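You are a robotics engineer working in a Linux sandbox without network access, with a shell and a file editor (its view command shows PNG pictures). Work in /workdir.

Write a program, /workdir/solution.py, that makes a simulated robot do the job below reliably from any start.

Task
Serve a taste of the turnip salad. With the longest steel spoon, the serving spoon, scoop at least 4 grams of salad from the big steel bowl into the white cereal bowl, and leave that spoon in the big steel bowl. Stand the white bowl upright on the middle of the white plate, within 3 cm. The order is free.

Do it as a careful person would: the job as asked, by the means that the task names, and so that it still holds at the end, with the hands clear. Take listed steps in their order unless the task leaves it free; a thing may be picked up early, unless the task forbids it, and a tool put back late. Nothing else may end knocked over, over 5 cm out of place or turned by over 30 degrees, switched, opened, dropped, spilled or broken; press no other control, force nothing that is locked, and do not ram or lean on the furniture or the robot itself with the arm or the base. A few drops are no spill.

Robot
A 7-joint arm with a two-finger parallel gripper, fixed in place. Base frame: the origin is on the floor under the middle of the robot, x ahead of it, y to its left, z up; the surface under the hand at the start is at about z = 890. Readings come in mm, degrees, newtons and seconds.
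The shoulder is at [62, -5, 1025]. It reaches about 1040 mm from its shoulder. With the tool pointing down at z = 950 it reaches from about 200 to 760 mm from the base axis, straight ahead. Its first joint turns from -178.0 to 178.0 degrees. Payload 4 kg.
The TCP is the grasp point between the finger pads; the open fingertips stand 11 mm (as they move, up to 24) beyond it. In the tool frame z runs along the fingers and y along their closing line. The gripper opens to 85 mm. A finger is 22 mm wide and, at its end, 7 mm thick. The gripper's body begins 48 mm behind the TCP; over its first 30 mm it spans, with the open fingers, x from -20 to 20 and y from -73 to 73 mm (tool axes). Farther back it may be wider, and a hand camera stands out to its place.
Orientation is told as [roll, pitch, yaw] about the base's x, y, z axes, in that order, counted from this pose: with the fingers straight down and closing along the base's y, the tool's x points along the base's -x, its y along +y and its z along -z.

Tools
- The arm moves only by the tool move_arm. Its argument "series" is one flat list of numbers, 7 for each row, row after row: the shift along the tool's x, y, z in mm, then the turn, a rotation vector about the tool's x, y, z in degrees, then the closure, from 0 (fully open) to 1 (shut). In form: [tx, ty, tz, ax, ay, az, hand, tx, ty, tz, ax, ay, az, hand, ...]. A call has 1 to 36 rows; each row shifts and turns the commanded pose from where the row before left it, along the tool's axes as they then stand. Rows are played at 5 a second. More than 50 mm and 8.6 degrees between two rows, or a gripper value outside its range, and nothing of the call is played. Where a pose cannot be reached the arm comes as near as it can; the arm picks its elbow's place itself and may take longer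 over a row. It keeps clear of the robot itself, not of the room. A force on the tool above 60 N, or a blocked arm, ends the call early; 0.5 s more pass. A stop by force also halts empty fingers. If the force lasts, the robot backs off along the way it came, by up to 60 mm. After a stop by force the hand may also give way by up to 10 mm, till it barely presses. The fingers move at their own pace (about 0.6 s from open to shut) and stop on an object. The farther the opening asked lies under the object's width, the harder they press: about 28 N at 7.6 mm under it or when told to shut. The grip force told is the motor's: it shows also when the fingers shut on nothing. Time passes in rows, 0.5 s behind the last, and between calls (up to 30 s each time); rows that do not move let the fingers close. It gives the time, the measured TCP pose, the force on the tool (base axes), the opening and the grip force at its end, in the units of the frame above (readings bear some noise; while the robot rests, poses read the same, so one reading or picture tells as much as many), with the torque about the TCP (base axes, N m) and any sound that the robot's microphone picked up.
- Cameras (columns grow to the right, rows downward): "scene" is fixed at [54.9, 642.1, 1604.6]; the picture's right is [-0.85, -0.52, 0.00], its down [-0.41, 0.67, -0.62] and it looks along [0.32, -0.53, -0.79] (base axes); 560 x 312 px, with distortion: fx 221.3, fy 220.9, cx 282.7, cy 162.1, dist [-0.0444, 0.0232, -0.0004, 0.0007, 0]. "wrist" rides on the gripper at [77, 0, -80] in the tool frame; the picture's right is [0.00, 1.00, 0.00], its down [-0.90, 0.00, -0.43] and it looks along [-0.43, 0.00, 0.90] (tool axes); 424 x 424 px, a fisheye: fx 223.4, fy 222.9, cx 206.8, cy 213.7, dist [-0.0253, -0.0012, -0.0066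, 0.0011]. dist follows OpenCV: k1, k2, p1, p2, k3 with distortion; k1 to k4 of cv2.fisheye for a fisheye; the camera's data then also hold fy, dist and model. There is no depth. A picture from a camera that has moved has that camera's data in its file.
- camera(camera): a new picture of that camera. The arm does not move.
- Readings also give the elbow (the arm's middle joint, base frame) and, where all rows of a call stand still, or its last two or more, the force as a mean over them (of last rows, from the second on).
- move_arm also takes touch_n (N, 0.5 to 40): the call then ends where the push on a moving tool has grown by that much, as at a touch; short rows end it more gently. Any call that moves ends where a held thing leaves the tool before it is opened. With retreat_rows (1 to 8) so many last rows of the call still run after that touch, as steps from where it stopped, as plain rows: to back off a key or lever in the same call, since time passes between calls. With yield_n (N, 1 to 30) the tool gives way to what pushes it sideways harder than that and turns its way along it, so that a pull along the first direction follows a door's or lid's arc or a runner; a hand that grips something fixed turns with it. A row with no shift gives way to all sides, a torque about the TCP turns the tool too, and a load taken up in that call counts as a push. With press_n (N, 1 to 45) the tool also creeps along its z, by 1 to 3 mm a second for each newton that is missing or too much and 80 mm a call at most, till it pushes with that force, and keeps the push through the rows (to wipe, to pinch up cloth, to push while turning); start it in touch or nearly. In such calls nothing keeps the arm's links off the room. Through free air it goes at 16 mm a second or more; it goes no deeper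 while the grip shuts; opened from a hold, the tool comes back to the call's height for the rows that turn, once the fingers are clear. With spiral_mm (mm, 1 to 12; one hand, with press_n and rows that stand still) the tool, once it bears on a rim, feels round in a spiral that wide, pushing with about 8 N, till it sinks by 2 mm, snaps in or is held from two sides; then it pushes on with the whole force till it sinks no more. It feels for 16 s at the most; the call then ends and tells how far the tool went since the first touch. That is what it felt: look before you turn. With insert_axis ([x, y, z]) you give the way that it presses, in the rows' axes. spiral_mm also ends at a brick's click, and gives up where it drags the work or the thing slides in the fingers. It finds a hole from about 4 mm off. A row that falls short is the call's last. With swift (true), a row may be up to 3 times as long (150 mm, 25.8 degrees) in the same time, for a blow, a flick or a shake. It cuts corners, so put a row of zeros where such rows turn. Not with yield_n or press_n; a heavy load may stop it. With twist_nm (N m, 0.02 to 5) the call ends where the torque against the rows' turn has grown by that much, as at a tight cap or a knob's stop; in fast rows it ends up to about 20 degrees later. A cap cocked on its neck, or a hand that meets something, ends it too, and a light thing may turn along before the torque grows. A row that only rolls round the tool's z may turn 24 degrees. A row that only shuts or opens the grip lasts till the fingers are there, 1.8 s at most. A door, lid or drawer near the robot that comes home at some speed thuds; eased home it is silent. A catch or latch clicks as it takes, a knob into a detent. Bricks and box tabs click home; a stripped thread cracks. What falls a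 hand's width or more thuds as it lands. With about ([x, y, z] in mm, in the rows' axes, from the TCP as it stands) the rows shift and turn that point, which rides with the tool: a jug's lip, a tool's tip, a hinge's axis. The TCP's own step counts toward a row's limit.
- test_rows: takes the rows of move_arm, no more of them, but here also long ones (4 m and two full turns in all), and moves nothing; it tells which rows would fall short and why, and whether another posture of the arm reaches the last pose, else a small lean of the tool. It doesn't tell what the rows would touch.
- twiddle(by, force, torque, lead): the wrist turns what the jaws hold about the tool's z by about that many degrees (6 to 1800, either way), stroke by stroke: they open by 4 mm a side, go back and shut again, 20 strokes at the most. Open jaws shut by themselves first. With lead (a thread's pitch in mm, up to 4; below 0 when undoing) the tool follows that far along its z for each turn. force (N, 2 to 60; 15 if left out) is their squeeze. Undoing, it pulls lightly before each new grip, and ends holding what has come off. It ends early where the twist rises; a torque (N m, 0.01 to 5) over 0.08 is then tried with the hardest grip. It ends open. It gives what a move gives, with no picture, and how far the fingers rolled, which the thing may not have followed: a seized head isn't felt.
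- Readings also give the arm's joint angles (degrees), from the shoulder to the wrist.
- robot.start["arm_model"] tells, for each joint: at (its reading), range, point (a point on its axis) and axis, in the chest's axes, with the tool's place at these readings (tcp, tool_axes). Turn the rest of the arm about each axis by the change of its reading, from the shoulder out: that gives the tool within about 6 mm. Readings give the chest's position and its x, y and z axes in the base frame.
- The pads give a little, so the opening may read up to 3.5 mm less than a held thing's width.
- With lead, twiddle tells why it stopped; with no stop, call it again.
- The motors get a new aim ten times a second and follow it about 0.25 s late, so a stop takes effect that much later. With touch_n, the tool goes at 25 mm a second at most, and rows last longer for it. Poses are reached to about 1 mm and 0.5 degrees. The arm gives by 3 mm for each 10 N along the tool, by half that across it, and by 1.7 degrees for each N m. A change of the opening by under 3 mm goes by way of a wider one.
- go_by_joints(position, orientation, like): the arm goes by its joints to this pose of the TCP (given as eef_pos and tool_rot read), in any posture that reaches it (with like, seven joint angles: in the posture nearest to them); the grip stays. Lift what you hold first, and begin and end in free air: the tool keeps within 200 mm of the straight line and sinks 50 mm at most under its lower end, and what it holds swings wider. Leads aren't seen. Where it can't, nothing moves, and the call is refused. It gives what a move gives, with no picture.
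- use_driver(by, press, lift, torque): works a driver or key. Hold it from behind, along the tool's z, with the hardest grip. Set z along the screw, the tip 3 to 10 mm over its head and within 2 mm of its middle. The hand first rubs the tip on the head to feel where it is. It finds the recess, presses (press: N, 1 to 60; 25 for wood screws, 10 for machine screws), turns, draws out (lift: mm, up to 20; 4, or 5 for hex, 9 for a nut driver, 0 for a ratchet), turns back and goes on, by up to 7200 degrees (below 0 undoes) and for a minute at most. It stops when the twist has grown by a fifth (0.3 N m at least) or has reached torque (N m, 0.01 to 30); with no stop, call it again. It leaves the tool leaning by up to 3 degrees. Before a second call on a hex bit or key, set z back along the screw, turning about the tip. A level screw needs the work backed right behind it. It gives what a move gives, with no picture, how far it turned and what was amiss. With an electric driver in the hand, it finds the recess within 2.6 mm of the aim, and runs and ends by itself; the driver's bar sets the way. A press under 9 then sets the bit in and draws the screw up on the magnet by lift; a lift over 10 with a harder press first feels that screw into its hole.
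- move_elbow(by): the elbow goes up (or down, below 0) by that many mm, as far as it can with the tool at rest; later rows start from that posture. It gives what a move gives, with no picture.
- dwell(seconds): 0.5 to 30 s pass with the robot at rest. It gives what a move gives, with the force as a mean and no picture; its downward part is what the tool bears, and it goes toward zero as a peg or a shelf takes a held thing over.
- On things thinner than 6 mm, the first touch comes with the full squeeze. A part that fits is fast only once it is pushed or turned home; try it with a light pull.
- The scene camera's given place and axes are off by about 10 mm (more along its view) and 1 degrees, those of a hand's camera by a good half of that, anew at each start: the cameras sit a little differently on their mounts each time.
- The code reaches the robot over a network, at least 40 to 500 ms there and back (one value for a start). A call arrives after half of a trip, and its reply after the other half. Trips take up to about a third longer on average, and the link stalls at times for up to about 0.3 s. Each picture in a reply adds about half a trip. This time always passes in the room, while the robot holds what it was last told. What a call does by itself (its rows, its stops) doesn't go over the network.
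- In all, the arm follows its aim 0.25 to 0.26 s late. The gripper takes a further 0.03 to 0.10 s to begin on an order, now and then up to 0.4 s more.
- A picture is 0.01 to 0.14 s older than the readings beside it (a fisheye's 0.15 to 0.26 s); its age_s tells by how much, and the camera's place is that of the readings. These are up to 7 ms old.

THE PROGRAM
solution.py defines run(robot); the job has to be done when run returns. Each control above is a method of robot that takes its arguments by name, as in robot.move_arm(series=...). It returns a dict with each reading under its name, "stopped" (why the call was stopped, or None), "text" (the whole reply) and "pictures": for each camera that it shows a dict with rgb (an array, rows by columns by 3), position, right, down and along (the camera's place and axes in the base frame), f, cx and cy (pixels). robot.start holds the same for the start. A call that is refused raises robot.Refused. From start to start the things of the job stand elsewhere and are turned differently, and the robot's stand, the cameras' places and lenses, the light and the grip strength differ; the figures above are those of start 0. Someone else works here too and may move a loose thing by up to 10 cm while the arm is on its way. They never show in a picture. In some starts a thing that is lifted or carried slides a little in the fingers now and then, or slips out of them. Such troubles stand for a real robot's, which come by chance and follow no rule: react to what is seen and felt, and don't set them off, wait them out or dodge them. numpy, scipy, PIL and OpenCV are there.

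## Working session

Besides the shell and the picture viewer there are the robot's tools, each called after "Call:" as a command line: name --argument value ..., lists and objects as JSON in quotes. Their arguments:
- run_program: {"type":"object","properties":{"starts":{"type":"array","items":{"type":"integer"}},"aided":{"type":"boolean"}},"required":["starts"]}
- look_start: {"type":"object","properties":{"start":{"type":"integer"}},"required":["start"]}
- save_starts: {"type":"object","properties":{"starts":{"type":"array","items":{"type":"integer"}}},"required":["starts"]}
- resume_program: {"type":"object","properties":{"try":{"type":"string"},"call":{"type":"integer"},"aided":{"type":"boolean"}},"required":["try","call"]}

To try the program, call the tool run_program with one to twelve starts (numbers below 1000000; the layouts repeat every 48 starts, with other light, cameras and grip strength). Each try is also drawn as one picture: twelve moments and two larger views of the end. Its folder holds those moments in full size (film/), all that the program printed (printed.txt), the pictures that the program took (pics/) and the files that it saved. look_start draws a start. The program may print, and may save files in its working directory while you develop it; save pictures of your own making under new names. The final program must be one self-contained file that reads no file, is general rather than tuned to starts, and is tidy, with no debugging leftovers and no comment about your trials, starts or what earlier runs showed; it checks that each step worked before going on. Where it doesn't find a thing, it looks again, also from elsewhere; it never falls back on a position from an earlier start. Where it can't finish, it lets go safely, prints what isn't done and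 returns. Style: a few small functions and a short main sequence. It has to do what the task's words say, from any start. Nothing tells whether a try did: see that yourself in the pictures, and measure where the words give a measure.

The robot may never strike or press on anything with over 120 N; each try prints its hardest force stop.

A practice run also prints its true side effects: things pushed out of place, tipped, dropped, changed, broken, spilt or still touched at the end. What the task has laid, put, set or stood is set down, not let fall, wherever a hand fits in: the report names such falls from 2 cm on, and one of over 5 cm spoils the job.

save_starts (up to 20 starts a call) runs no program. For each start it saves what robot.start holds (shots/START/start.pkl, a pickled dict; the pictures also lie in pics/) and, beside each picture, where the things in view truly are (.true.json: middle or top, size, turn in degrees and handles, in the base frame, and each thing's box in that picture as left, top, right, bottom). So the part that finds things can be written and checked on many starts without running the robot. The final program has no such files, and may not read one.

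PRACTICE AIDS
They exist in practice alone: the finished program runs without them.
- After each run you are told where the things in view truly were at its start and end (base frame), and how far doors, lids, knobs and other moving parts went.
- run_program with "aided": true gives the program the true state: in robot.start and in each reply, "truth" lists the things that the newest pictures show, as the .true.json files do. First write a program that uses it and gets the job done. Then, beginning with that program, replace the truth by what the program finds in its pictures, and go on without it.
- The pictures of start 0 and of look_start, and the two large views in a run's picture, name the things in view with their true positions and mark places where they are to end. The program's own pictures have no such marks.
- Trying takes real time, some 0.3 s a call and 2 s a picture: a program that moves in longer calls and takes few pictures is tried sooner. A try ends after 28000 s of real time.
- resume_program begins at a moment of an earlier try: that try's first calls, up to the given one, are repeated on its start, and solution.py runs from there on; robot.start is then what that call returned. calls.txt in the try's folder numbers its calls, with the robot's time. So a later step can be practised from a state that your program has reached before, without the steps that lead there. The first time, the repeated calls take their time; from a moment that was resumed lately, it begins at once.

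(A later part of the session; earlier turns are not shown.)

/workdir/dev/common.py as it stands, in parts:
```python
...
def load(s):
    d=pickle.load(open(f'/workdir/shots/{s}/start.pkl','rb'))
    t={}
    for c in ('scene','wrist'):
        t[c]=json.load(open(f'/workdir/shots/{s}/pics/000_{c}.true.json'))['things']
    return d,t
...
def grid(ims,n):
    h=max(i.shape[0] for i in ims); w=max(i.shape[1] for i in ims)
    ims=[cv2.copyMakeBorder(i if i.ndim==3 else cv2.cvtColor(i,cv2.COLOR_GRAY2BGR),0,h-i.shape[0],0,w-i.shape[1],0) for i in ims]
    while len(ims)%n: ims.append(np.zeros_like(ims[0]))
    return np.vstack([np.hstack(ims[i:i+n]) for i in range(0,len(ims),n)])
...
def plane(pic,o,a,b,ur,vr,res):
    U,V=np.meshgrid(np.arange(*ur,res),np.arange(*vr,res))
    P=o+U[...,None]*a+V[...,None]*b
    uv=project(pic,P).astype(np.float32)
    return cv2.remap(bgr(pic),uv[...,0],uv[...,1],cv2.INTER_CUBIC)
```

```bash
cd /workdir; ls; ls dev runs; cat dev/lib0.py; cat dev/common.py
```

```text
dev
pics
runs
shots
solution.py
start0
dev:
common.py
e1.py
e2.py
e3.py
e4.py
lib0.py
out
show.py

runs:
004_start23
005_start23
006_start34
007_start28
008_start23
009_start1
009_start11
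009_start13
009_start17
009_start18
009_start2
009_start25
009_start29
009_start37
009_start4
009_start40
009_start7
import numpy as np, cv2, pickle
from scipy.spatial.transform import Rotation as Rot
DOWN=np.diag([-1.,1.,-1.]); UP=np.array([0,0,1.]); SH=np.array([62,-5,1025.])
def unit(v): v=np.asarray(v,float); return v/np.linalg.norm(v)
def rot(axis,deg): return Rot.from_rotvec(unit(axis)*np.radians(deg)).as_matrix()
def heading(deg): return np.array([np.cos(np.radians(deg)),np.sin(np.radians(deg)),0])
def azimuth(v): return np.degrees(np.arctan2(v[1],v[0]))
def frame(z,x):
    z=unit(z); x=unit(x-np.dot(x,z)*z); return np.column_stack([x,np.cross(z,x),z])
def R_of(rpy): return Rot.from_euler('xyz',rpy,degrees=True).as_matrix()@DOWN
def rpy_of(R): return Rot.from_matrix(R@DOWN).as_euler('xyz',degrees=True)
def tool(az,lean,roll=0):
    "camera toward az; fingers lean toward az by lean"
    return rot(UP,az)@rot([1,0,0],roll)@rot([0,1,0],-lean)@np.diag([1.,-1,-1])
def closure(w): return 1-w/85.
class Arm:
    verbose=True
    def __init__(s,robot):
        s.robot=robot; s.last=robot.start; s.hand=0. if robot.start['gripper_force']<5 else 1.; s.log=[('start',robot.start)]; s.sync()
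    def sync(s): s.p,s.R=s.mp,s.mR
    @property
    def mp(s): return np.array(s.last['eef_pos'],float)
    @property
    def mR(s): return R_of(s.last['tool_rot'])
    def note(s,r,tag=''):
        s.last=r; s.log.append((tag,r))
        std={'stopped','text','time_s','eef_pos','tool_rot','force','moment','opening','gripper_force','joint angles','elbow','chest position','chest axes','truth','pictures',"joints allow a turn about the tool's z of",'mean force'}
        print(tag,'t',r['time_s'],r['eef_pos'],'err',np.round(s.mp-s.p,1),round(np.degrees(Rot.from_matrix(s.R.T@s.mR).magnitude()),1),'F',r.get('mean force',r['force']),'op',r['opening'],r['gripper_force'],'q',[round(q) for q in r['joint angles']],(r['stopped'] or '')[:50],{k[:12]:v for k,v in r.items() if k not in std and not k.startswith('stopped')} or '')
        return r
    def rows(s,poses,mm=35,deg=7,hand=None):
        p,R=s.p,s.R; out=[]
        hand=s.hand if hand is None else hand
        for p1,R1 in poses:
            w=Rot.from_matrix(R.T@R1).as_rotvec()
            n=max(1,int(np.ceil(max(np.linalg.norm(p1-p)/mm,np.degrees(np.linalg.norm(w))/deg))))
            d=(p1-p)/n
            for i in range(n):
                out.append([*(R.T@d),*np.degrees(w/n),hand]); R=R@Rot.from_rotvec(w/n).as_matrix()
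            p=p1
        return out
    def go(s,poses,mm=35,deg=7,hand=None,tag='',rest=0,**kw):
        rows=s.rows(poses,mm,deg,hand)
        if hand is not None: s.hand=hand
        rows+=[[0]*6+[s.hand]]*rest
        for i in range(0,len(rows),36):
            for row in rows[i:i+36]:
                s.p=s.p+s.R@row[:3]; s.R=s.R@Rot.from_rotvec(np.radians(row[3:6])).as_matrix()
            r=s.note(s.robot.move_arm(series=[float(v) for row in rows[i:i+36] for v in row],**kw),tag)
            if any(k.startswith('out of reach') for k in r): raise RuntimeError('reach')
            if r['stopped'] or np.linalg.norm(s.p-s.mp)>6: s.sync(); break
        return r
    def travel(s,p1,R1,**kw):
        a,b=polar(s.p,s.R),polar(p1,R1)
        n=max(2,int(np.ceil(max(np.linalg.norm(p1-s.p)/kw.get('mm',35)*1.25,np.abs(b-a)[3:].max()/kw.get('deg',7)*1.3,abs(b[0]+b[3]-a[0]-a[3])/kw.get('deg',7)*1.3))))
        out=[]
        for t in np.linspace(0,1,n+1)[1:]:
            az,r,z,yaw,roll,lean=a+(b-a)*t
            R=tool(az+yaw,lean,roll); p=SH*[1,1,0]+r*heading(az)+z*UP
            while t<1 and np.linalg.norm(p-309.5*R[:,2]-SH)>722: p=p-2*heading(az)
            out.append((p,R))
        return s.go(out,**kw)
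    def shift(s,d,**kw): return s.go([(s.p+d,s.R)],**kw)
    def grip(s,h,tag='grip'): return s.go([],hand=h,rest=3,tag=tag)
    def jump(s,p,R,tag='',**kw):
        s.p,s.R=p,R
        r=s.note(s.robot.go_by_joints(position=[float(v) for v in p],orientation=[float(v) for v in rpy_of(R)],**kw),tag); return r
    def pic(s,cam='wrist',tag=''):
        r=s.robot.camera(camera=cam); s.log.append((tag,r)); 
        t=truth(r,'serving spoon')
        if t and s.verbose: print('   spoon',t['centre'],t['yaw'],t['tilt'],t['foot_top_z'])
        return r
    def save(s): pickle.dump(s.log,open('log.pkl','wb'))
def truth(r,name):
    return next((t for t in r.get('truth',[]) if t['name']==name),None)
CAM=np.array([77,0,-80.])
def vp(t,d,az,el):
    R=tool(az,90-el+25.4); aa=heading(az)*np.cos(np.radians(el))-UP*np.sin(np.radians(el))
    return t-d*aa-R@CAM,R
def srot(az,pitch): return rot(UP,az)@rot([0,1,0],pitch)

def polar(p,R):
    az=azimuth(p-SH)
    yaw,roll,pitch=Rot.from_matrix(rot(UP,-az)@R@np.diag([1.,-1,-1])).as_euler('ZXY',degrees=True)
    return np.array([az,np.hypot(*(p-SH)[:2]),p[2],yaw,roll,-pitch])
import pickle, json, numpy as np, cv2, glob, os
def load(s):
    d=pickle.load(open(f'/workdir/shots/{s}/start.pkl','rb'))
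    t={}
    for c in ('scene','wrist'):
        t[c]=json.load(open(f'/workdir/shots/{s}/pics/000_{c}.true.json'))['things']
    return d,t
def bgr(p): return cv2.cvtColor(p['rgb'],cv2.COLOR_RGB2BGR)
def grid(ims,n):
    h=max(i.shape[0] for i in ims); w=max(i.shape[1] for i in ims)
    ims=[cv2.copyMakeBorder(i if i.ndim==3 else cv2.cvtColor(i,cv2.COLOR_GRAY2BGR),0,h-i.shape[0],0,w-i.shape[1],0) for i in ims]
    while len(ims)%n: ims.append(np.zeros_like(ims[0]))
    return np.vstack([np.hstack(ims[i:i+n]) for i in range(0,len(ims),n)])
def lastrun(s=None):
    return sorted(glob.glob('/workdir/runs/*_start%s'%('*' if s is None else s)))[-1]
def runlog(d): return pickle.load(open(d+'/log.pkl','rb'))
def runpics(d,cam='wrist'): return [r['pictures'][cam] for t,r in runlog(d) if cam in r.get('pictures',{})]
def project(pic,P):
    d=np.asarray(P,float)-pic['position']
    x,y,z=d@pic['right'],d@pic['down'],d@pic['along']
    k=pic['dist']
    if pic['model']=='fisheye':
        r=np.hypot(x,y)+1e-9; t=np.arctan2(r,z); t2=t*t
        s=t*(1+t2*(k[0]+t2*(k[1]+t2*(k[2]+t2*k[3]))))/r
        u,v=x*s,y*s
    else:
        x,y=x/z,y/z; r2=x*x+y*y; s=1+r2*(k[0]+r2*(k[1]+r2*k[4]))
        u=x*s+2*k[2]*x*y+k[3]*(r2+2*x*x); v=y*s+k[2]*(r2+2*y*y)+2*k[3]*x*y
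    return np.stack([pic['cx']+pic['f']*u,pic['cy']+pic['fy']*v],-1)
def plane(pic,o,a,b,ur,vr,res):
    U,V=np.meshgrid(np.arange(*ur,res),np.arange(*vr,res))
    P=o+U[...,None]*a+V[...,None]*b
    uv=project(pic,P).astype(np.float32)
    return cv2.remap(bgr(pic),uv[...,0],uv[...,1],cv2.INTER_CUBIC)
```

```bash
cd /workdir; cat dev/e2.py; cat dev/e4.py
```

```text
HEAD=np.array([94,0,10.]); TIP=np.array([134,0,15.])
def run(robot):
    a=Arm(robot)
    try:
        sp=truth(robot.start,'serving spoon'); c=np.array(sp['centre']); c[2]=890; yaw=sp['yaw']
        big=np.array(truth(robot.start,'steel salad bowl')['centre']); wb=np.array(truth(robot.start,'cereal bowl')['centre']); pl=np.array(truth(robot.start,'side plate')['centre'])
        big[2]=wb[2]=pl[2]=890
        a.jump(np.array([420,300,1150.]),tool(40,25),like=[40,10,0,80,0,65,0],tag='home')
        for k in range(3):
            sp=truth(a.last,'serving spoon'); c=np.array(sp['centre']); c[2]=890; yaw=sp['yaw']
            lean=35; R=tool(yaw,lean)
            g=c+heading(yaw)*-10+UP*(11*np.sin(np.radians(lean)))-22.5*R[:,2]
            a.travel(g+UP*70,R,hand=closure(36),tag='over')
            a.go([(g+UP*30,R)],tag='down',rest=5); a.pic()
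            if np.linalg.norm(np.array(truth(a.last,'serving spoon')['centre'])[:2]-c[:2])<3: break
        a.go([(g+UP*6,R)],tag='down')
        a.go([(g-UP*8,R)],mm=2,touch_n=3,tag='touch')
        a.go([],rest=3,tag='rest')
        a.shift(UP*3,tag='up',rest=2)
        a.grip(1); a.pic()
        Rs=srot(yaw,0); Rt=Rs.T@a.mR; pt=Rs.T@(a.mp-c)
        print('tool in spoon',pt)
        def at(point,pos,az,pitch):
            S=srot(az,pitch); return pos+S@(pt-point),S@Rt
        a.shift(UP*40,mm=15,tag='lift'); a.pic()
        a.shift(UP*120-heading(35)*60,tag='lift2')
        az=azimuth(big-SH)-80; d=heading(az)
        a.travel(*at(HEAD,big+UP*170,az,0),tag='carry'); a.pic(); a.pic('scene')
        for k in range(2):
            a.go([at(TIP,big-d*25+UP*100,az,55)],tag='pre'); a.pic()
            a.go([at(TIP,big-d*5+UP*50,az,52)],mm=8,tag='dig',rest=3); a.pic()
            a.go([at(TIP,big+d*35+UP*42,az,38),at(TIP,big+d*70+UP*55,az,26)],mm=6,deg=3,tag='push',rest=3); a.pic()
            a.go([at(TIP,big+d*75+UP*95,az,12),at(TIP,big+d*60+UP*150,az,-4)],mm=8,deg=3,tag='raise',rest=3); a.pic()
            az2=azimuth(wb-SH)-80; d2=heading(az2)
            a.go([at(HEAD,wb+UP*150,az2,-4)],mm=20,deg=4,tag='carry'); a.pic()
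            a.go([at(HEAD,wb+UP*90,az2,0),at(TIP,wb+d2*20+UP*45,az2,30),at(TIP,wb+UP*30,az2,70)],mm=10,deg=4,tag='pour',rest=3); a.pic()
            a.go([at(HEAD,wb+UP*165,az2,20)],tag='out'); a.pic()
            a.go([at(HEAD,big+UP*165,az,20)],tag='back'); a.pic()
        a.go([at(HEAD,big+d*35+UP*100,az,24)],tag='lay0')
        a.go([at(HEAD,big+d*35+UP*55,az,24)],mm=3,touch_n=1.5,tag='lay'); a.pic()
        a.grip(closure(36)); a.pic()
        a.shift(UP*100,tag='up'); a.pic(); a.pic('scene')
        # bowl
        out=unit(wb-big); tilt=20
        z=-UP*np.cos(np.radians(tilt))-out*np.sin(np.radians(tilt))
        x=np.cross(out,UP); x=x if x@(wb-SH)>0 else -x
        R=frame(z,x); rim=wb+out*73+UP*68
        a.travel(*(rim-R[:,2]*130,R),tag='overbowl'); a.pic()
        a.go([(rim+R[:,2]*3,R)],mm=10,touch_n=4,tag='in'); a.pic()
        a.grip(1); a.pic()
        a.shift(UP*30,mm=8,tag='lift',rest=10); r=a.pic(); print(truth(r,'cereal bowl'))
        a.shift(pl-wb,mm=20,tag='carry'); r=a.pic(); print(truth(r,'cereal bowl'))
        a.shift(-UP*35,mm=3,touch_n=4,tag='set'); r=a.pic(); print(truth(r,'cereal bowl'))
        a.grip(closure(36))
        a.shift(-R[:,2]*60,tag='off')
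        a.travel(*vp(pl,260,azimuth(pl-SH),90),hand=0); r=a.pic(); print(truth(r,'cereal bowl'))
    finally: a.save()
def reach(p,R):
    w=p-309.5*R[:,2]-SH; d=np.linalg.norm(w)
    if d>724: return False
    a=np.arccos((421**2+d*d-314.4**2)/(2*421*d)); u=w/d; n=unit(UP-u*u[2])
    el=421*(u*np.cos(a)+n*np.sin(a)); return np.degrees(np.arccos(unit(w-el)@R[:,2]))<113
def gpose(c,yaw,s,flip,lean,roll,w=34):
    R=tool(yaw+180*flip,lean,roll)
    return c+heading(yaw)*s+UP*(11*abs(R[2,0])+(w/2+7)*abs(R[2,1]))-22.7*R[:,2],R
def plan(c,yaw):
    best=None
    for flip in (0,1):
        for s in (-20,-10,0,15,30):
            for lean in range(0,60,5):
                for roll in range(-30,31,3):
                    cost=abs(roll)*2+abs(lean-(0 if flip else 35))*.5+abs(s+10)*.3+flip*30+(30 if not flip and lean<25 else 0)
                    if best and cost>best[0]: continue
                    p,R=gpose(c,yaw,s,flip,lean,roll)
                    if reach(p+UP*30,R): best=(cost,s,flip,lean,roll)
    return best
def run(robot):
    a=Arm(robot); a.verbose=False
    def rel(name):
        t=truth(a.last,name)
        print('      REL',name[:6],np.round(a.mR.T@(np.array(t['centre'])-a.mp)),'z',t['centre'][2],'tilt',t['tilt'],'op',a.last['opening'],a.last['gripper_force'],'Fz',a.last.get('mean force',a.last['force'])[2])
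    try:
        a.jump(SH*[1,1,0]+heading(azimuth(np.array(truth(a.last,'serving spoon')['centre'])-SH))*480+UP*1150,tool(azimuth(np.array(truth(a.last,'serving spoon')['centre'])-SH),25),like=[40,10,0,80,0,65,0],tag='home')
        for k in range(3):
            sp=truth(a.last,'serving spoon'); c=np.array(sp['centre']); c[2]=890; yaw=sp['yaw']
            b=plan(c,yaw); print('PLAN',c,yaw,b)
            g,R=gpose(c,yaw,*b[1:])
            a.travel(g+UP*30-R[:,2]*40,R,hand=closure(34),tag='over')
            a.go([(g+UP*30,R)],tag='down',rest=8)
            if np.linalg.norm(np.array(truth(a.last,'serving spoon')['centre'])[:2]-c[:2])<3: break
        a.go([(g+UP*6,R)],tag='down')
        a.go([(g-UP*8,R)],mm=2,touch_n=3,tag='touch')
        a.shift(UP*2.5,tag='up')
        a.grip(1); rel('serving spoon'); p0=a.p
        a.shift(UP*25,mm=10,tag='lift'); rel('serving spoon')
        p1=a.p; inn=-heading(azimuth(a.p-SH))
        for d in (UP*50+inn*40,UP*70+inn*60,inn*70,inn*70,-inn*140,-UP*70-inn*60,-UP*50-inn*40):
            a.shift(d,mm=25,tag='wave',rest=3); rel('serving spoon')
        a.go([(p0+UP*1,R)],mm=4,touch_n=3,tag='set'); a.grip(closure(34)); a.shift(-R[:,2]*40+UP*30+inn*20)
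        a.travel(SH*[1,1,0]+heading(azimuth(a.p-SH))*480+UP*1150,tool(azimuth(a.p-SH),25))
        for k in range(3):
            wb=np.array(truth(a.last,'cereal bowl')['centre'])*[1,1,0]+UP*890; az=azimuth(wb-SH)
            R=tool(az,0,-19); rim=wb+heading(az+90)*73+UP*68
            a.travel(rim-R[:,2]*90,R,hand=closure(40),tag='over')
            a.go([(rim-R[:,2]*40,R)],mm=15,tag='in',rest=8)
            if np.linalg.norm(np.array(truth(a.last,'cereal bowl')['centre'])[:2]-wb[:2])<3: break
        a.go([(rim+R[:,2]*10,R)],mm=15,tag='in')
        a.grip(1); rel('cereal bowl'); p0=a.p
        for d in (UP*15,UP*20,heading(az+90)*50,-heading(az+90)*50,heading(az+90)*50,-heading(az+90)*50):
            a.shift(d,mm=10,tag='wave',rest=4); rel('cereal bowl')
        a.go([(p0,R)],mm=4,touch_n=4,tag='set'); a.grip(closure(40)); a.shift(-R[:,2]*60)
    finally: a.save()
```

```bash
cd /workdir/runs; for s in 1 2 4 7 11 13 17 18 25 29 37 40; do echo "== $s"; grep -E "PLAN|REL servin" 009_start$s/printed.txt | cut -c1-130; done
```

```text
== 1
PLAN [653. 568. 890.] -102.0 (45.0, -10, 1, 30, 0)
PLAN [669. 471. 890.] -99.0 (42.5, -10, 1, 25, 0)
      REL servin [-8.  1. 15.] z 901.0 tilt 12 op 11.4 35.0 Fz 0.21
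      REL servin [-8.  1. 15.] z 926.0 tilt 12 op 11.4 35.0 Fz -1.2
      REL servin [-8. -0. 15.] z 976.0 tilt 12 op 11.4 34.5 Fz -0.61
      REL servin [-8.  1. 16.] z 1045.0 tilt 12 op 11.4 34.9 Fz -0.65
      REL servin [-9.  0. 15.] z 1046.0 tilt 12 op 11.4 34.7 Fz -0.86
      REL servin [-8.  1. 15.] z 1047.0 tilt 13 op 11.4 34.7 Fz -0.84
      REL servin [-8.  1. 16.] z 1045.0 tilt 17 op 11.4 34.5 Fz -0.74
      REL servin [-8.  5. 16.] z 975.0 tilt 92 op 2.8 30.0 Fz -0.93
      REL servin [-7.  5. 14.] z 929.0 tilt 92 op 2.8 29.6 Fz -0.59
== 2
PLAN [700. 486. 890.] 167.0 (50.0, -10, 1, 40, 0)
      REL servin [-6. -0. 15.] z 901.0 tilt 0 op 11.1 32.5 Fz 0.13
      REL servin [-7. -0. 17.] z 926.0 tilt 4 op 11.1 32.8 Fz -0.9
      REL servin [-7. -0. 17.] z 975.0 tilt 5 op 11.1 32.4 Fz -0.51
      REL servin [-7. -0. 16.] z 1046.0 tilt 5 op 11.1 32.5 Fz -0.58
      REL servin [-7.  0. 18.] z 1044.0 tilt 9 op 11.1 32.8 Fz -1.02
      REL servin [-7. -1. 19.] z 1043.0 tilt 13 op 11.1 33.0 Fz -0.88
      REL servin [-7. -0. 20.] z 1042.0 tilt 17 op 11.1 32.7 Fz -0.95
      REL servin [-7. -0. 20.] z 971.0 tilt 17 op 11.1 32.7 Fz -0.83
      REL servin [-6.  0. 19.] z 923.0 tilt 13 op 11.1 32.8 Fz -0.14
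== 4
PLAN [750. 521. 890.] -149.0 (47.5, -10, 1, 35, 0)
      REL servin [-7.  0. 15.] z 901.0 tilt 0 op 11.0 31.4 Fz 0.22
      REL servin [-7.  0. 16.] z 926.0 tilt 0 op 11.0 31.9 Fz -1.4
      REL servin [-8.  0. 16.] z 975.0 tilt 0 op 11.0 31.5 Fz -0.87
      REL servin [-7.  0. 15.] z 1046.0 tilt 0 op 11.0 31.8 Fz -0.62
      REL servin [-7.  0. 16.] z 1045.0 tilt 0 op 11.0 31.9 Fz -0.9
      REL servin [-7. -0. 16.] z 1044.0 tilt 0 op 11.0 31.8 Fz -0.81
      REL servin [-7. -0. 16.] z 1045.0 tilt 0 op 11.0 32.2 Fz -1.07
      REL servin [-7. -0. 15.] z 976.0 tilt 0 op 11.0 32.1 Fz -1.19
      REL servin [-7.  0. 16.] z 925.0 tilt 0 op 11.0 31.7 Fz -1.03
== 7
PLAN [698. 524. 890.] -78.0 (73.0, -10, 1, 50, -9)
      REL servin [-9. -1. 17.] z 901.0 tilt 1 op 10.8 39.8 Fz -0.06
      REL servin [-9. -1. 17.] z 926.0 tilt 1 op 10.8 39.8 Fz -1.1
      REL servin [-9. -0. 17.] z 975.0 tilt 1 op 10.8 40.2 Fz -0.85
      REL servin [-9. -1. 18.] z 1044.0 tilt 1 op 10.8 39.4 Fz -0.68
      REL servin [-9. -1. 17.] z 1044.0 tilt 1 op 10.8 39.8 Fz -0.68
      REL servin [-9. -1. 17.] z 1044.0 tilt 1 op 10.8 39.4 Fz -0.91
      REL servin [-9. -0. 17.] z 1046.0 tilt 1 op 10.8 39.7 Fz -0.96
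      REL servin [-9. -0. 18.] z 975.0 tilt 1 op 10.8 39.2 Fz -0.82
      REL servin [-9. -0. 17.] z 926.0 tilt 1 op 10.8 40.4 Fz -0.86
== 11
PLAN [723. 519. 890.] -79.0 (81.0, -10, 1, 30, -18)
PLAN [666. 490. 890.] -90.0 (45.0, -10, 1, 30, 0)
      REL servin [-7.  1. 15.] z 902.0 tilt 17 op 11.0 28.5 Fz -0.35
      REL servin [-18.   5.  39.] z 901.0 tilt 1 op 0.0 23.0 Fz 0.3
      REL servin [-18.   4.  38.] z 901.0 tilt 3 op 0.0 23.3 Fz -0.1
      REL servin [-19.  50. 118.] z 901.0 tilt 3 op 0.0 23.4 Fz 0.4
      REL servin [ 19. 104. 140.] z 901.0 tilt 3 op 0.0 23.6 Fz 0.0
      REL servin [ 58. 159. 163.] z 901.0 tilt 3 op 0.0 23.5 Fz 0.17
      REL servin [-19.  50. 118.] z 901.0 tilt 3 op 0.0 23.9 Fz 0.29
      REL servin [-18.   4.  38.] z 901.0 tilt 3 op 0.0 23.5 Fz -0.22
== 13
PLAN [668. 580. 890.] -80.0 (66.5, 0, 1, 55, -3)
      REL servin [-1. -0. 23.] z 901.0 tilt 0 op 9.8 30.2 Fz 0.11
      REL servin [-1.  0. 23.] z 927.0 tilt 0 op 9.8 29.4 Fz -2.4
      REL servin [-1. -0. 24.] z 977.0 tilt 0 op 9.8 29.5 Fz -0.75
      REL servin [-1. -1. 23.] z 1046.0 tilt 1 op 9.8 29.9 Fz -0.82
      REL servin [-1. -0. 24.] z 1045.0 tilt 1 op 9.8 30.0 Fz -0.71
      REL servin [-2.  0. 24.] z 1046.0 tilt 1 op 9.8 29.4 Fz -0.58
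      REL servin [-1. -0. 24.] z 1046.0 tilt 1 op 9.8 30.3 Fz -0.46
      REL servin [-1.  0. 25.] z 976.0 tilt 1 op 9.8 30.0 Fz -0.96
      REL servin [-1.  0. 24.] z 926.0 tilt 1 op 9.8 30.2 Fz -1.02
== 17
PLAN [670. 480. 890.] 98.0 (0.0, -10, 0, 35, 0)
      REL servin [10. -0. 27.] z 901.0 tilt 0 op 11.9 29.1 Fz -0.03
      REL servin [10. -1. 27.] z 925.0 tilt 0 op 11.9 29.0 Fz -0.6
      REL servin [10. -0. 27.] z 976.0 tilt 0 op 11.9 28.6 Fz -0.3
      REL servin [10. -0. 27.] z 1046.0 tilt 0 op 11.9 28.9 Fz -0.51
      REL servin [10. -0. 27.] z 1046.0 tilt 0 op 11.9 28.5 Fz -0.98
      REL servin [10.  0. 28.] z 1045.0 tilt 0 op 11.9 29.2 Fz -0.91
      REL servin [ 9. -0. 27.] z 1045.0 tilt 1 op 11.9 29.0 Fz -0.74
      REL servin [10.  0. 27.] z 975.0 tilt 1 op 11.9 28.8 Fz -1.12
      REL servin [ 9. -1. 27.] z 924.0 tilt 1 op 11.9 28.5 Fz -1.03
== 18
PLAN [688. 506. 890.] 1.0 (0.0, -10, 0, 35, 0)
PLAN [632. 474. 890.] 0.0 (0.0, -10, 0, 35, 0)
      REL servin [10. -0. 27.] z 901.0 tilt 2 op 11.8 32.5 Fz -0.22
      REL servin [ 9. -0. 28.] z 926.0 tilt 2 op 11.8 32.5 Fz -0.9
      REL servin [10. -0. 28.] z 976.0 tilt 2 op 11.8 32.9 Fz -0.41
      REL servin [ 9.  0. 27.] z 1046.0 tilt 2 op 11.8 32.8 Fz -0.67
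      REL servin [ 9.  0. 28.] z 1044.0 tilt 2 op 11.8 32.8 Fz -0.79
      REL servin [ 9. -0. 27.] z 1046.0 tilt 2 op 11.8 32.6 Fz -0.62
      REL servin [ 9.  0. 28.] z 1044.0 tilt 3 op 11.8 33.4 Fz -1.02
      REL servin [ 9.  0. 28.] z 976.0 tilt 2 op 11.8 32.9 Fz -1.02
      REL servin [10.  0. 28.] z 926.0 tilt 3 op 11.8 32.7 Fz -0.98
== 25
PLAN [796. 512. 890.] -171.0 (52.5, -10, 1, 45, 0)
      REL servin [-6. -0. 15.] z 901.0 tilt 2 op 11.0 26.1 Fz -0.12
      REL servin [-7. -0. 15.] z 926.0 tilt 2 op 11.0 25.5 Fz -1.2
      REL servin [-7. -0. 15.] z 976.0 tilt 2 op 11.0 26.2 Fz -0.97
      REL servin [-6. -1. 15.] z 1046.0 tilt 2 op 11.0 25.7 Fz -0.5
      REL servin [-6. -0. 15.] z 1045.0 tilt 2 op 11.0 25.1 Fz -0.61
      REL servin [-6.  0. 15.] z 1046.0 tilt 2 op 11.0 25.7 Fz -0.99
      REL servin [-6. -0. 15.] z 1045.0 tilt 2 op 11.0 26.3 Fz -0.58
      REL servin [-8. -0. 20.] z 970.0 tilt 23 op 11.0 25.4 Fz -0.99
      REL servin [-8.  0. 18.] z 923.0 tilt 12 op 11.0 25.6 Fz -0.44
== 29
PLAN [729. 498. 890.] -27.0 (30.0, -10, 0, 35, 15)
      REL servin [ 7.  1. 31.] z 901.0 tilt 2 op 11.5 21.3 Fz 0.1
      REL servin [ 5.  5. 32.] z 924.0 tilt 74 op 2.7 16.9 Fz -1.4
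      REL servin [ 5.  5. 32.] z 973.0 tilt 74 op 2.7 17.7 Fz -0.89
      REL servin [ 5.  5. 32.] z 1043.0 tilt 74 op 2.7 17.4 Fz -0.78
      REL servin [ 5.  5. 32.] z 1043.0 tilt 74 op 2.7 17.0 Fz -0.77
      REL servin [ 5.  4. 32.] z 1043.0 tilt 74 op 2.7 17.1 Fz -0.83
      REL servin [ 5.  5. 32.] z 1043.0 tilt 74 op 2.7 16.9 Fz -0.35
      REL servin [ 5.  5. 32.] z 973.0 tilt 74 op 2.7 17.4 Fz -1.14
      REL servin [ 6.  5. 32.] z 923.0 tilt 75 op 2.7 17.3 Fz -0.99
== 37
PLAN [781. 501. 890.] -106.0 (55.0, -10, 1, 50, 0)
      REL servin [-7.  0. 15.] z 901.0 tilt 0 op 10.4 44.6 Fz 0.06
      REL servin [-7. -0. 15.] z 926.0 tilt 0 op 10.4 44.8 Fz -1.1
      REL servin [-7. -0. 15.] z 975.0 tilt 0 op 10.4 44.7 Fz -0.62
      REL servin [-7.  0. 15.] z 1045.0 tilt 0 op 10.4 44.9 Fz -0.91
      REL servin [-7.  0. 15.] z 1045.0 tilt 0 op 10.4 44.9 Fz -0.68
      REL servin [-7.  0. 17.] z 1044.0 tilt 6 op 10.4 44.2 Fz -0.98
      REL servin [-8. -0. 18.] z 1042.0 tilt 12 op 10.4 44.4 Fz -1.13
      REL servin [-8. -1. 19.] z 972.0 tilt 12 op 10.4 44.2 Fz -1.02
      REL servin [-7.  0. 18.] z 923.0 tilt 12 op 10.4 45.2 Fz -1.22
== 40
PLAN [ 554. -761.  890.] -177.0 (104.0, -10, 1, 40, -27)
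      REL servin [-9. -5. 20.] z 908.0 tilt 60 op 2.8 23.0 Fz 2.25
      REL servin [-9. -5. 20.] z 929.0 tilt 60 op 2.8 23.4 Fz 0.1
      REL servin [-9. -5. 19.] z 980.0 tilt 60 op 2.8 22.9 Fz -0.63
      REL servin [-9. -4. 20.] z 1051.0 tilt 61 op 2.8 23.0 Fz -0.64
      REL servin [-9. -5. 20.] z 1049.0 tilt 61 op 2.8 22.9 Fz -0.97
      REL servin [-9. -5. 19.] z 1049.0 tilt 61 op 2.8 23.1 Fz -0.86
      REL servin [-10.  -5.  20.] z 1049.0 tilt 61 op 2.8 22.7 Fz -0.68
      REL servin [-9. -5. 20.] z 980.0 tilt 61 op 2.8 22.7 Fz -1.07
      REL servin [-9. -5. 20.] z 927.0 tilt 61 op 2.8 23.1 Fz -1.01
```

View /workdir/start0/pics/000_scene.png

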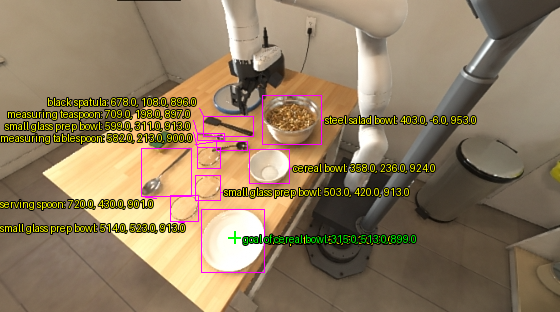

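```bash
cd /workdir/dev; cat > top.py <<'E'
from common import *
import sys
ims=[]
for s in map(int,sys.argv[1:]):
    d,t=load(s); p=d['pictures']['scene']
    res=4.
    im=plane(p,np.array([0,0,890.]),np.array([0,-1,0.]),np.array([-1,0,0.]),(-1000,1000),(-1250,150),res)
    px=lambda P:(int((-P[1]+1000)/res),int((-P[0]+1250)/res))
    for r in (450,650,800): cv2.circle(im,px((62,-5)),int(r/res),(255,0,0),1)
    for th in t['scene']:
        cv2.circle(im,px(th['centre']),3,(0,0,255),-1)
    cv2.putText(im,str(s),(5,20),0,.7,(0,255,0),2)
    ims.append(im)
cv2.imwrite('out/a.png',grid(ims,3))
E
python top.py 1 2 4 6 11 13 22 40 42; python - <<'E'
import sys; sys.path.insert(0,'/workdir/dev')
from common import *
d,t=load(1)
for th in t['scene']: print(th)
E
```

```text
{'name': 'serving spoon', 'centre': [653.0, 568.0, 901.0], 'size': [268.0, 57.0, 21.0], 'yaw': -102.0, 'tilt': 0, 'foot_top_z': [890.0, 912.0], 'handles': [[660.0, 605.0, 900.0]], 'box': [129, 183, 172, 263]}
{'name': 'steel salad bowl', 'centre': [318.0, 10.0, 953.0], 'size': [244.0, 242.0, 126.0], 'yaw': -154.0, 'tilt': 0, 'foot_top_z': [890.0, 1016.0], 'box': [236, 40, 309, 107]}
{'name': 'cereal bowl', 'centre': [272.0, 330.0, 924.0], 'size': [150.0, 148.0, 68.0], 'yaw': -161.0, 'tilt': 0, 'foot_top_z': [890.0, 958.0], 'box': [250, 142, 296, 187]}
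{'name': 'side plate', 'centre': [263.0, 618.0, 900.0], 'size': [200.0, 197.0, 20.0], 'yaw': 18.0, 'tilt': 0, 'foot_top_z': [890.0, 910.0], 'box': [231, 222, 295, 291]}
{'name': 'measuring tablespoon', 'centre': [532.0, 263.0, 900.0], 'size': [154.0, 46.0, 22.0], 'yaw': 38.0, 'tilt': 0, 'foot_top_z': [889.0, 911.0], 'handles': [[556.0, 282.0, 901.0]], 'box': [187, 127, 225, 151]}
{'name': 'small glass prep bowl', 'centre': [549.0, 361.0, 913.0], 'size': [91.0, 87.0, 47.0], 'yaw': 170.0, 'tilt': 0, 'foot_top_z': [890.0, 937.0], 'box': [177, 150, 205, 177]}
{'name': 'black spatula', 'centre': [628.0, 158.0, 896.0], 'size': [262.0, 52.0, 12.0], 'yaw': 6.0, 'tilt': 0, 'foot_top_z': [890.0, 902.0], 'handles': [[568.0, 151.0, 896.0]], 'box': [154, 106, 223, 118]}
{'name': 'measuring teaspoon', 'centre': [659.0, 248.0, 897.0], 'size': [133.0, 30.0, 15.0], 'yaw': 15.0, 'tilt': 0, 'foot_top_z': [890.0, 905.0], 'handles': [[680.0, 254.0, 897.0]], 'box': [157, 127, 191, 138]}
{'name': 'small glass prep bowl', 'centre': [453.0, 470.0, 913.0], 'size': [91.0, 87.0, 47.0], 'yaw': 90.0, 'tilt': 0, 'foot_top_z': [890.0, 937.0], 'box': [197, 186, 226, 214]}
```

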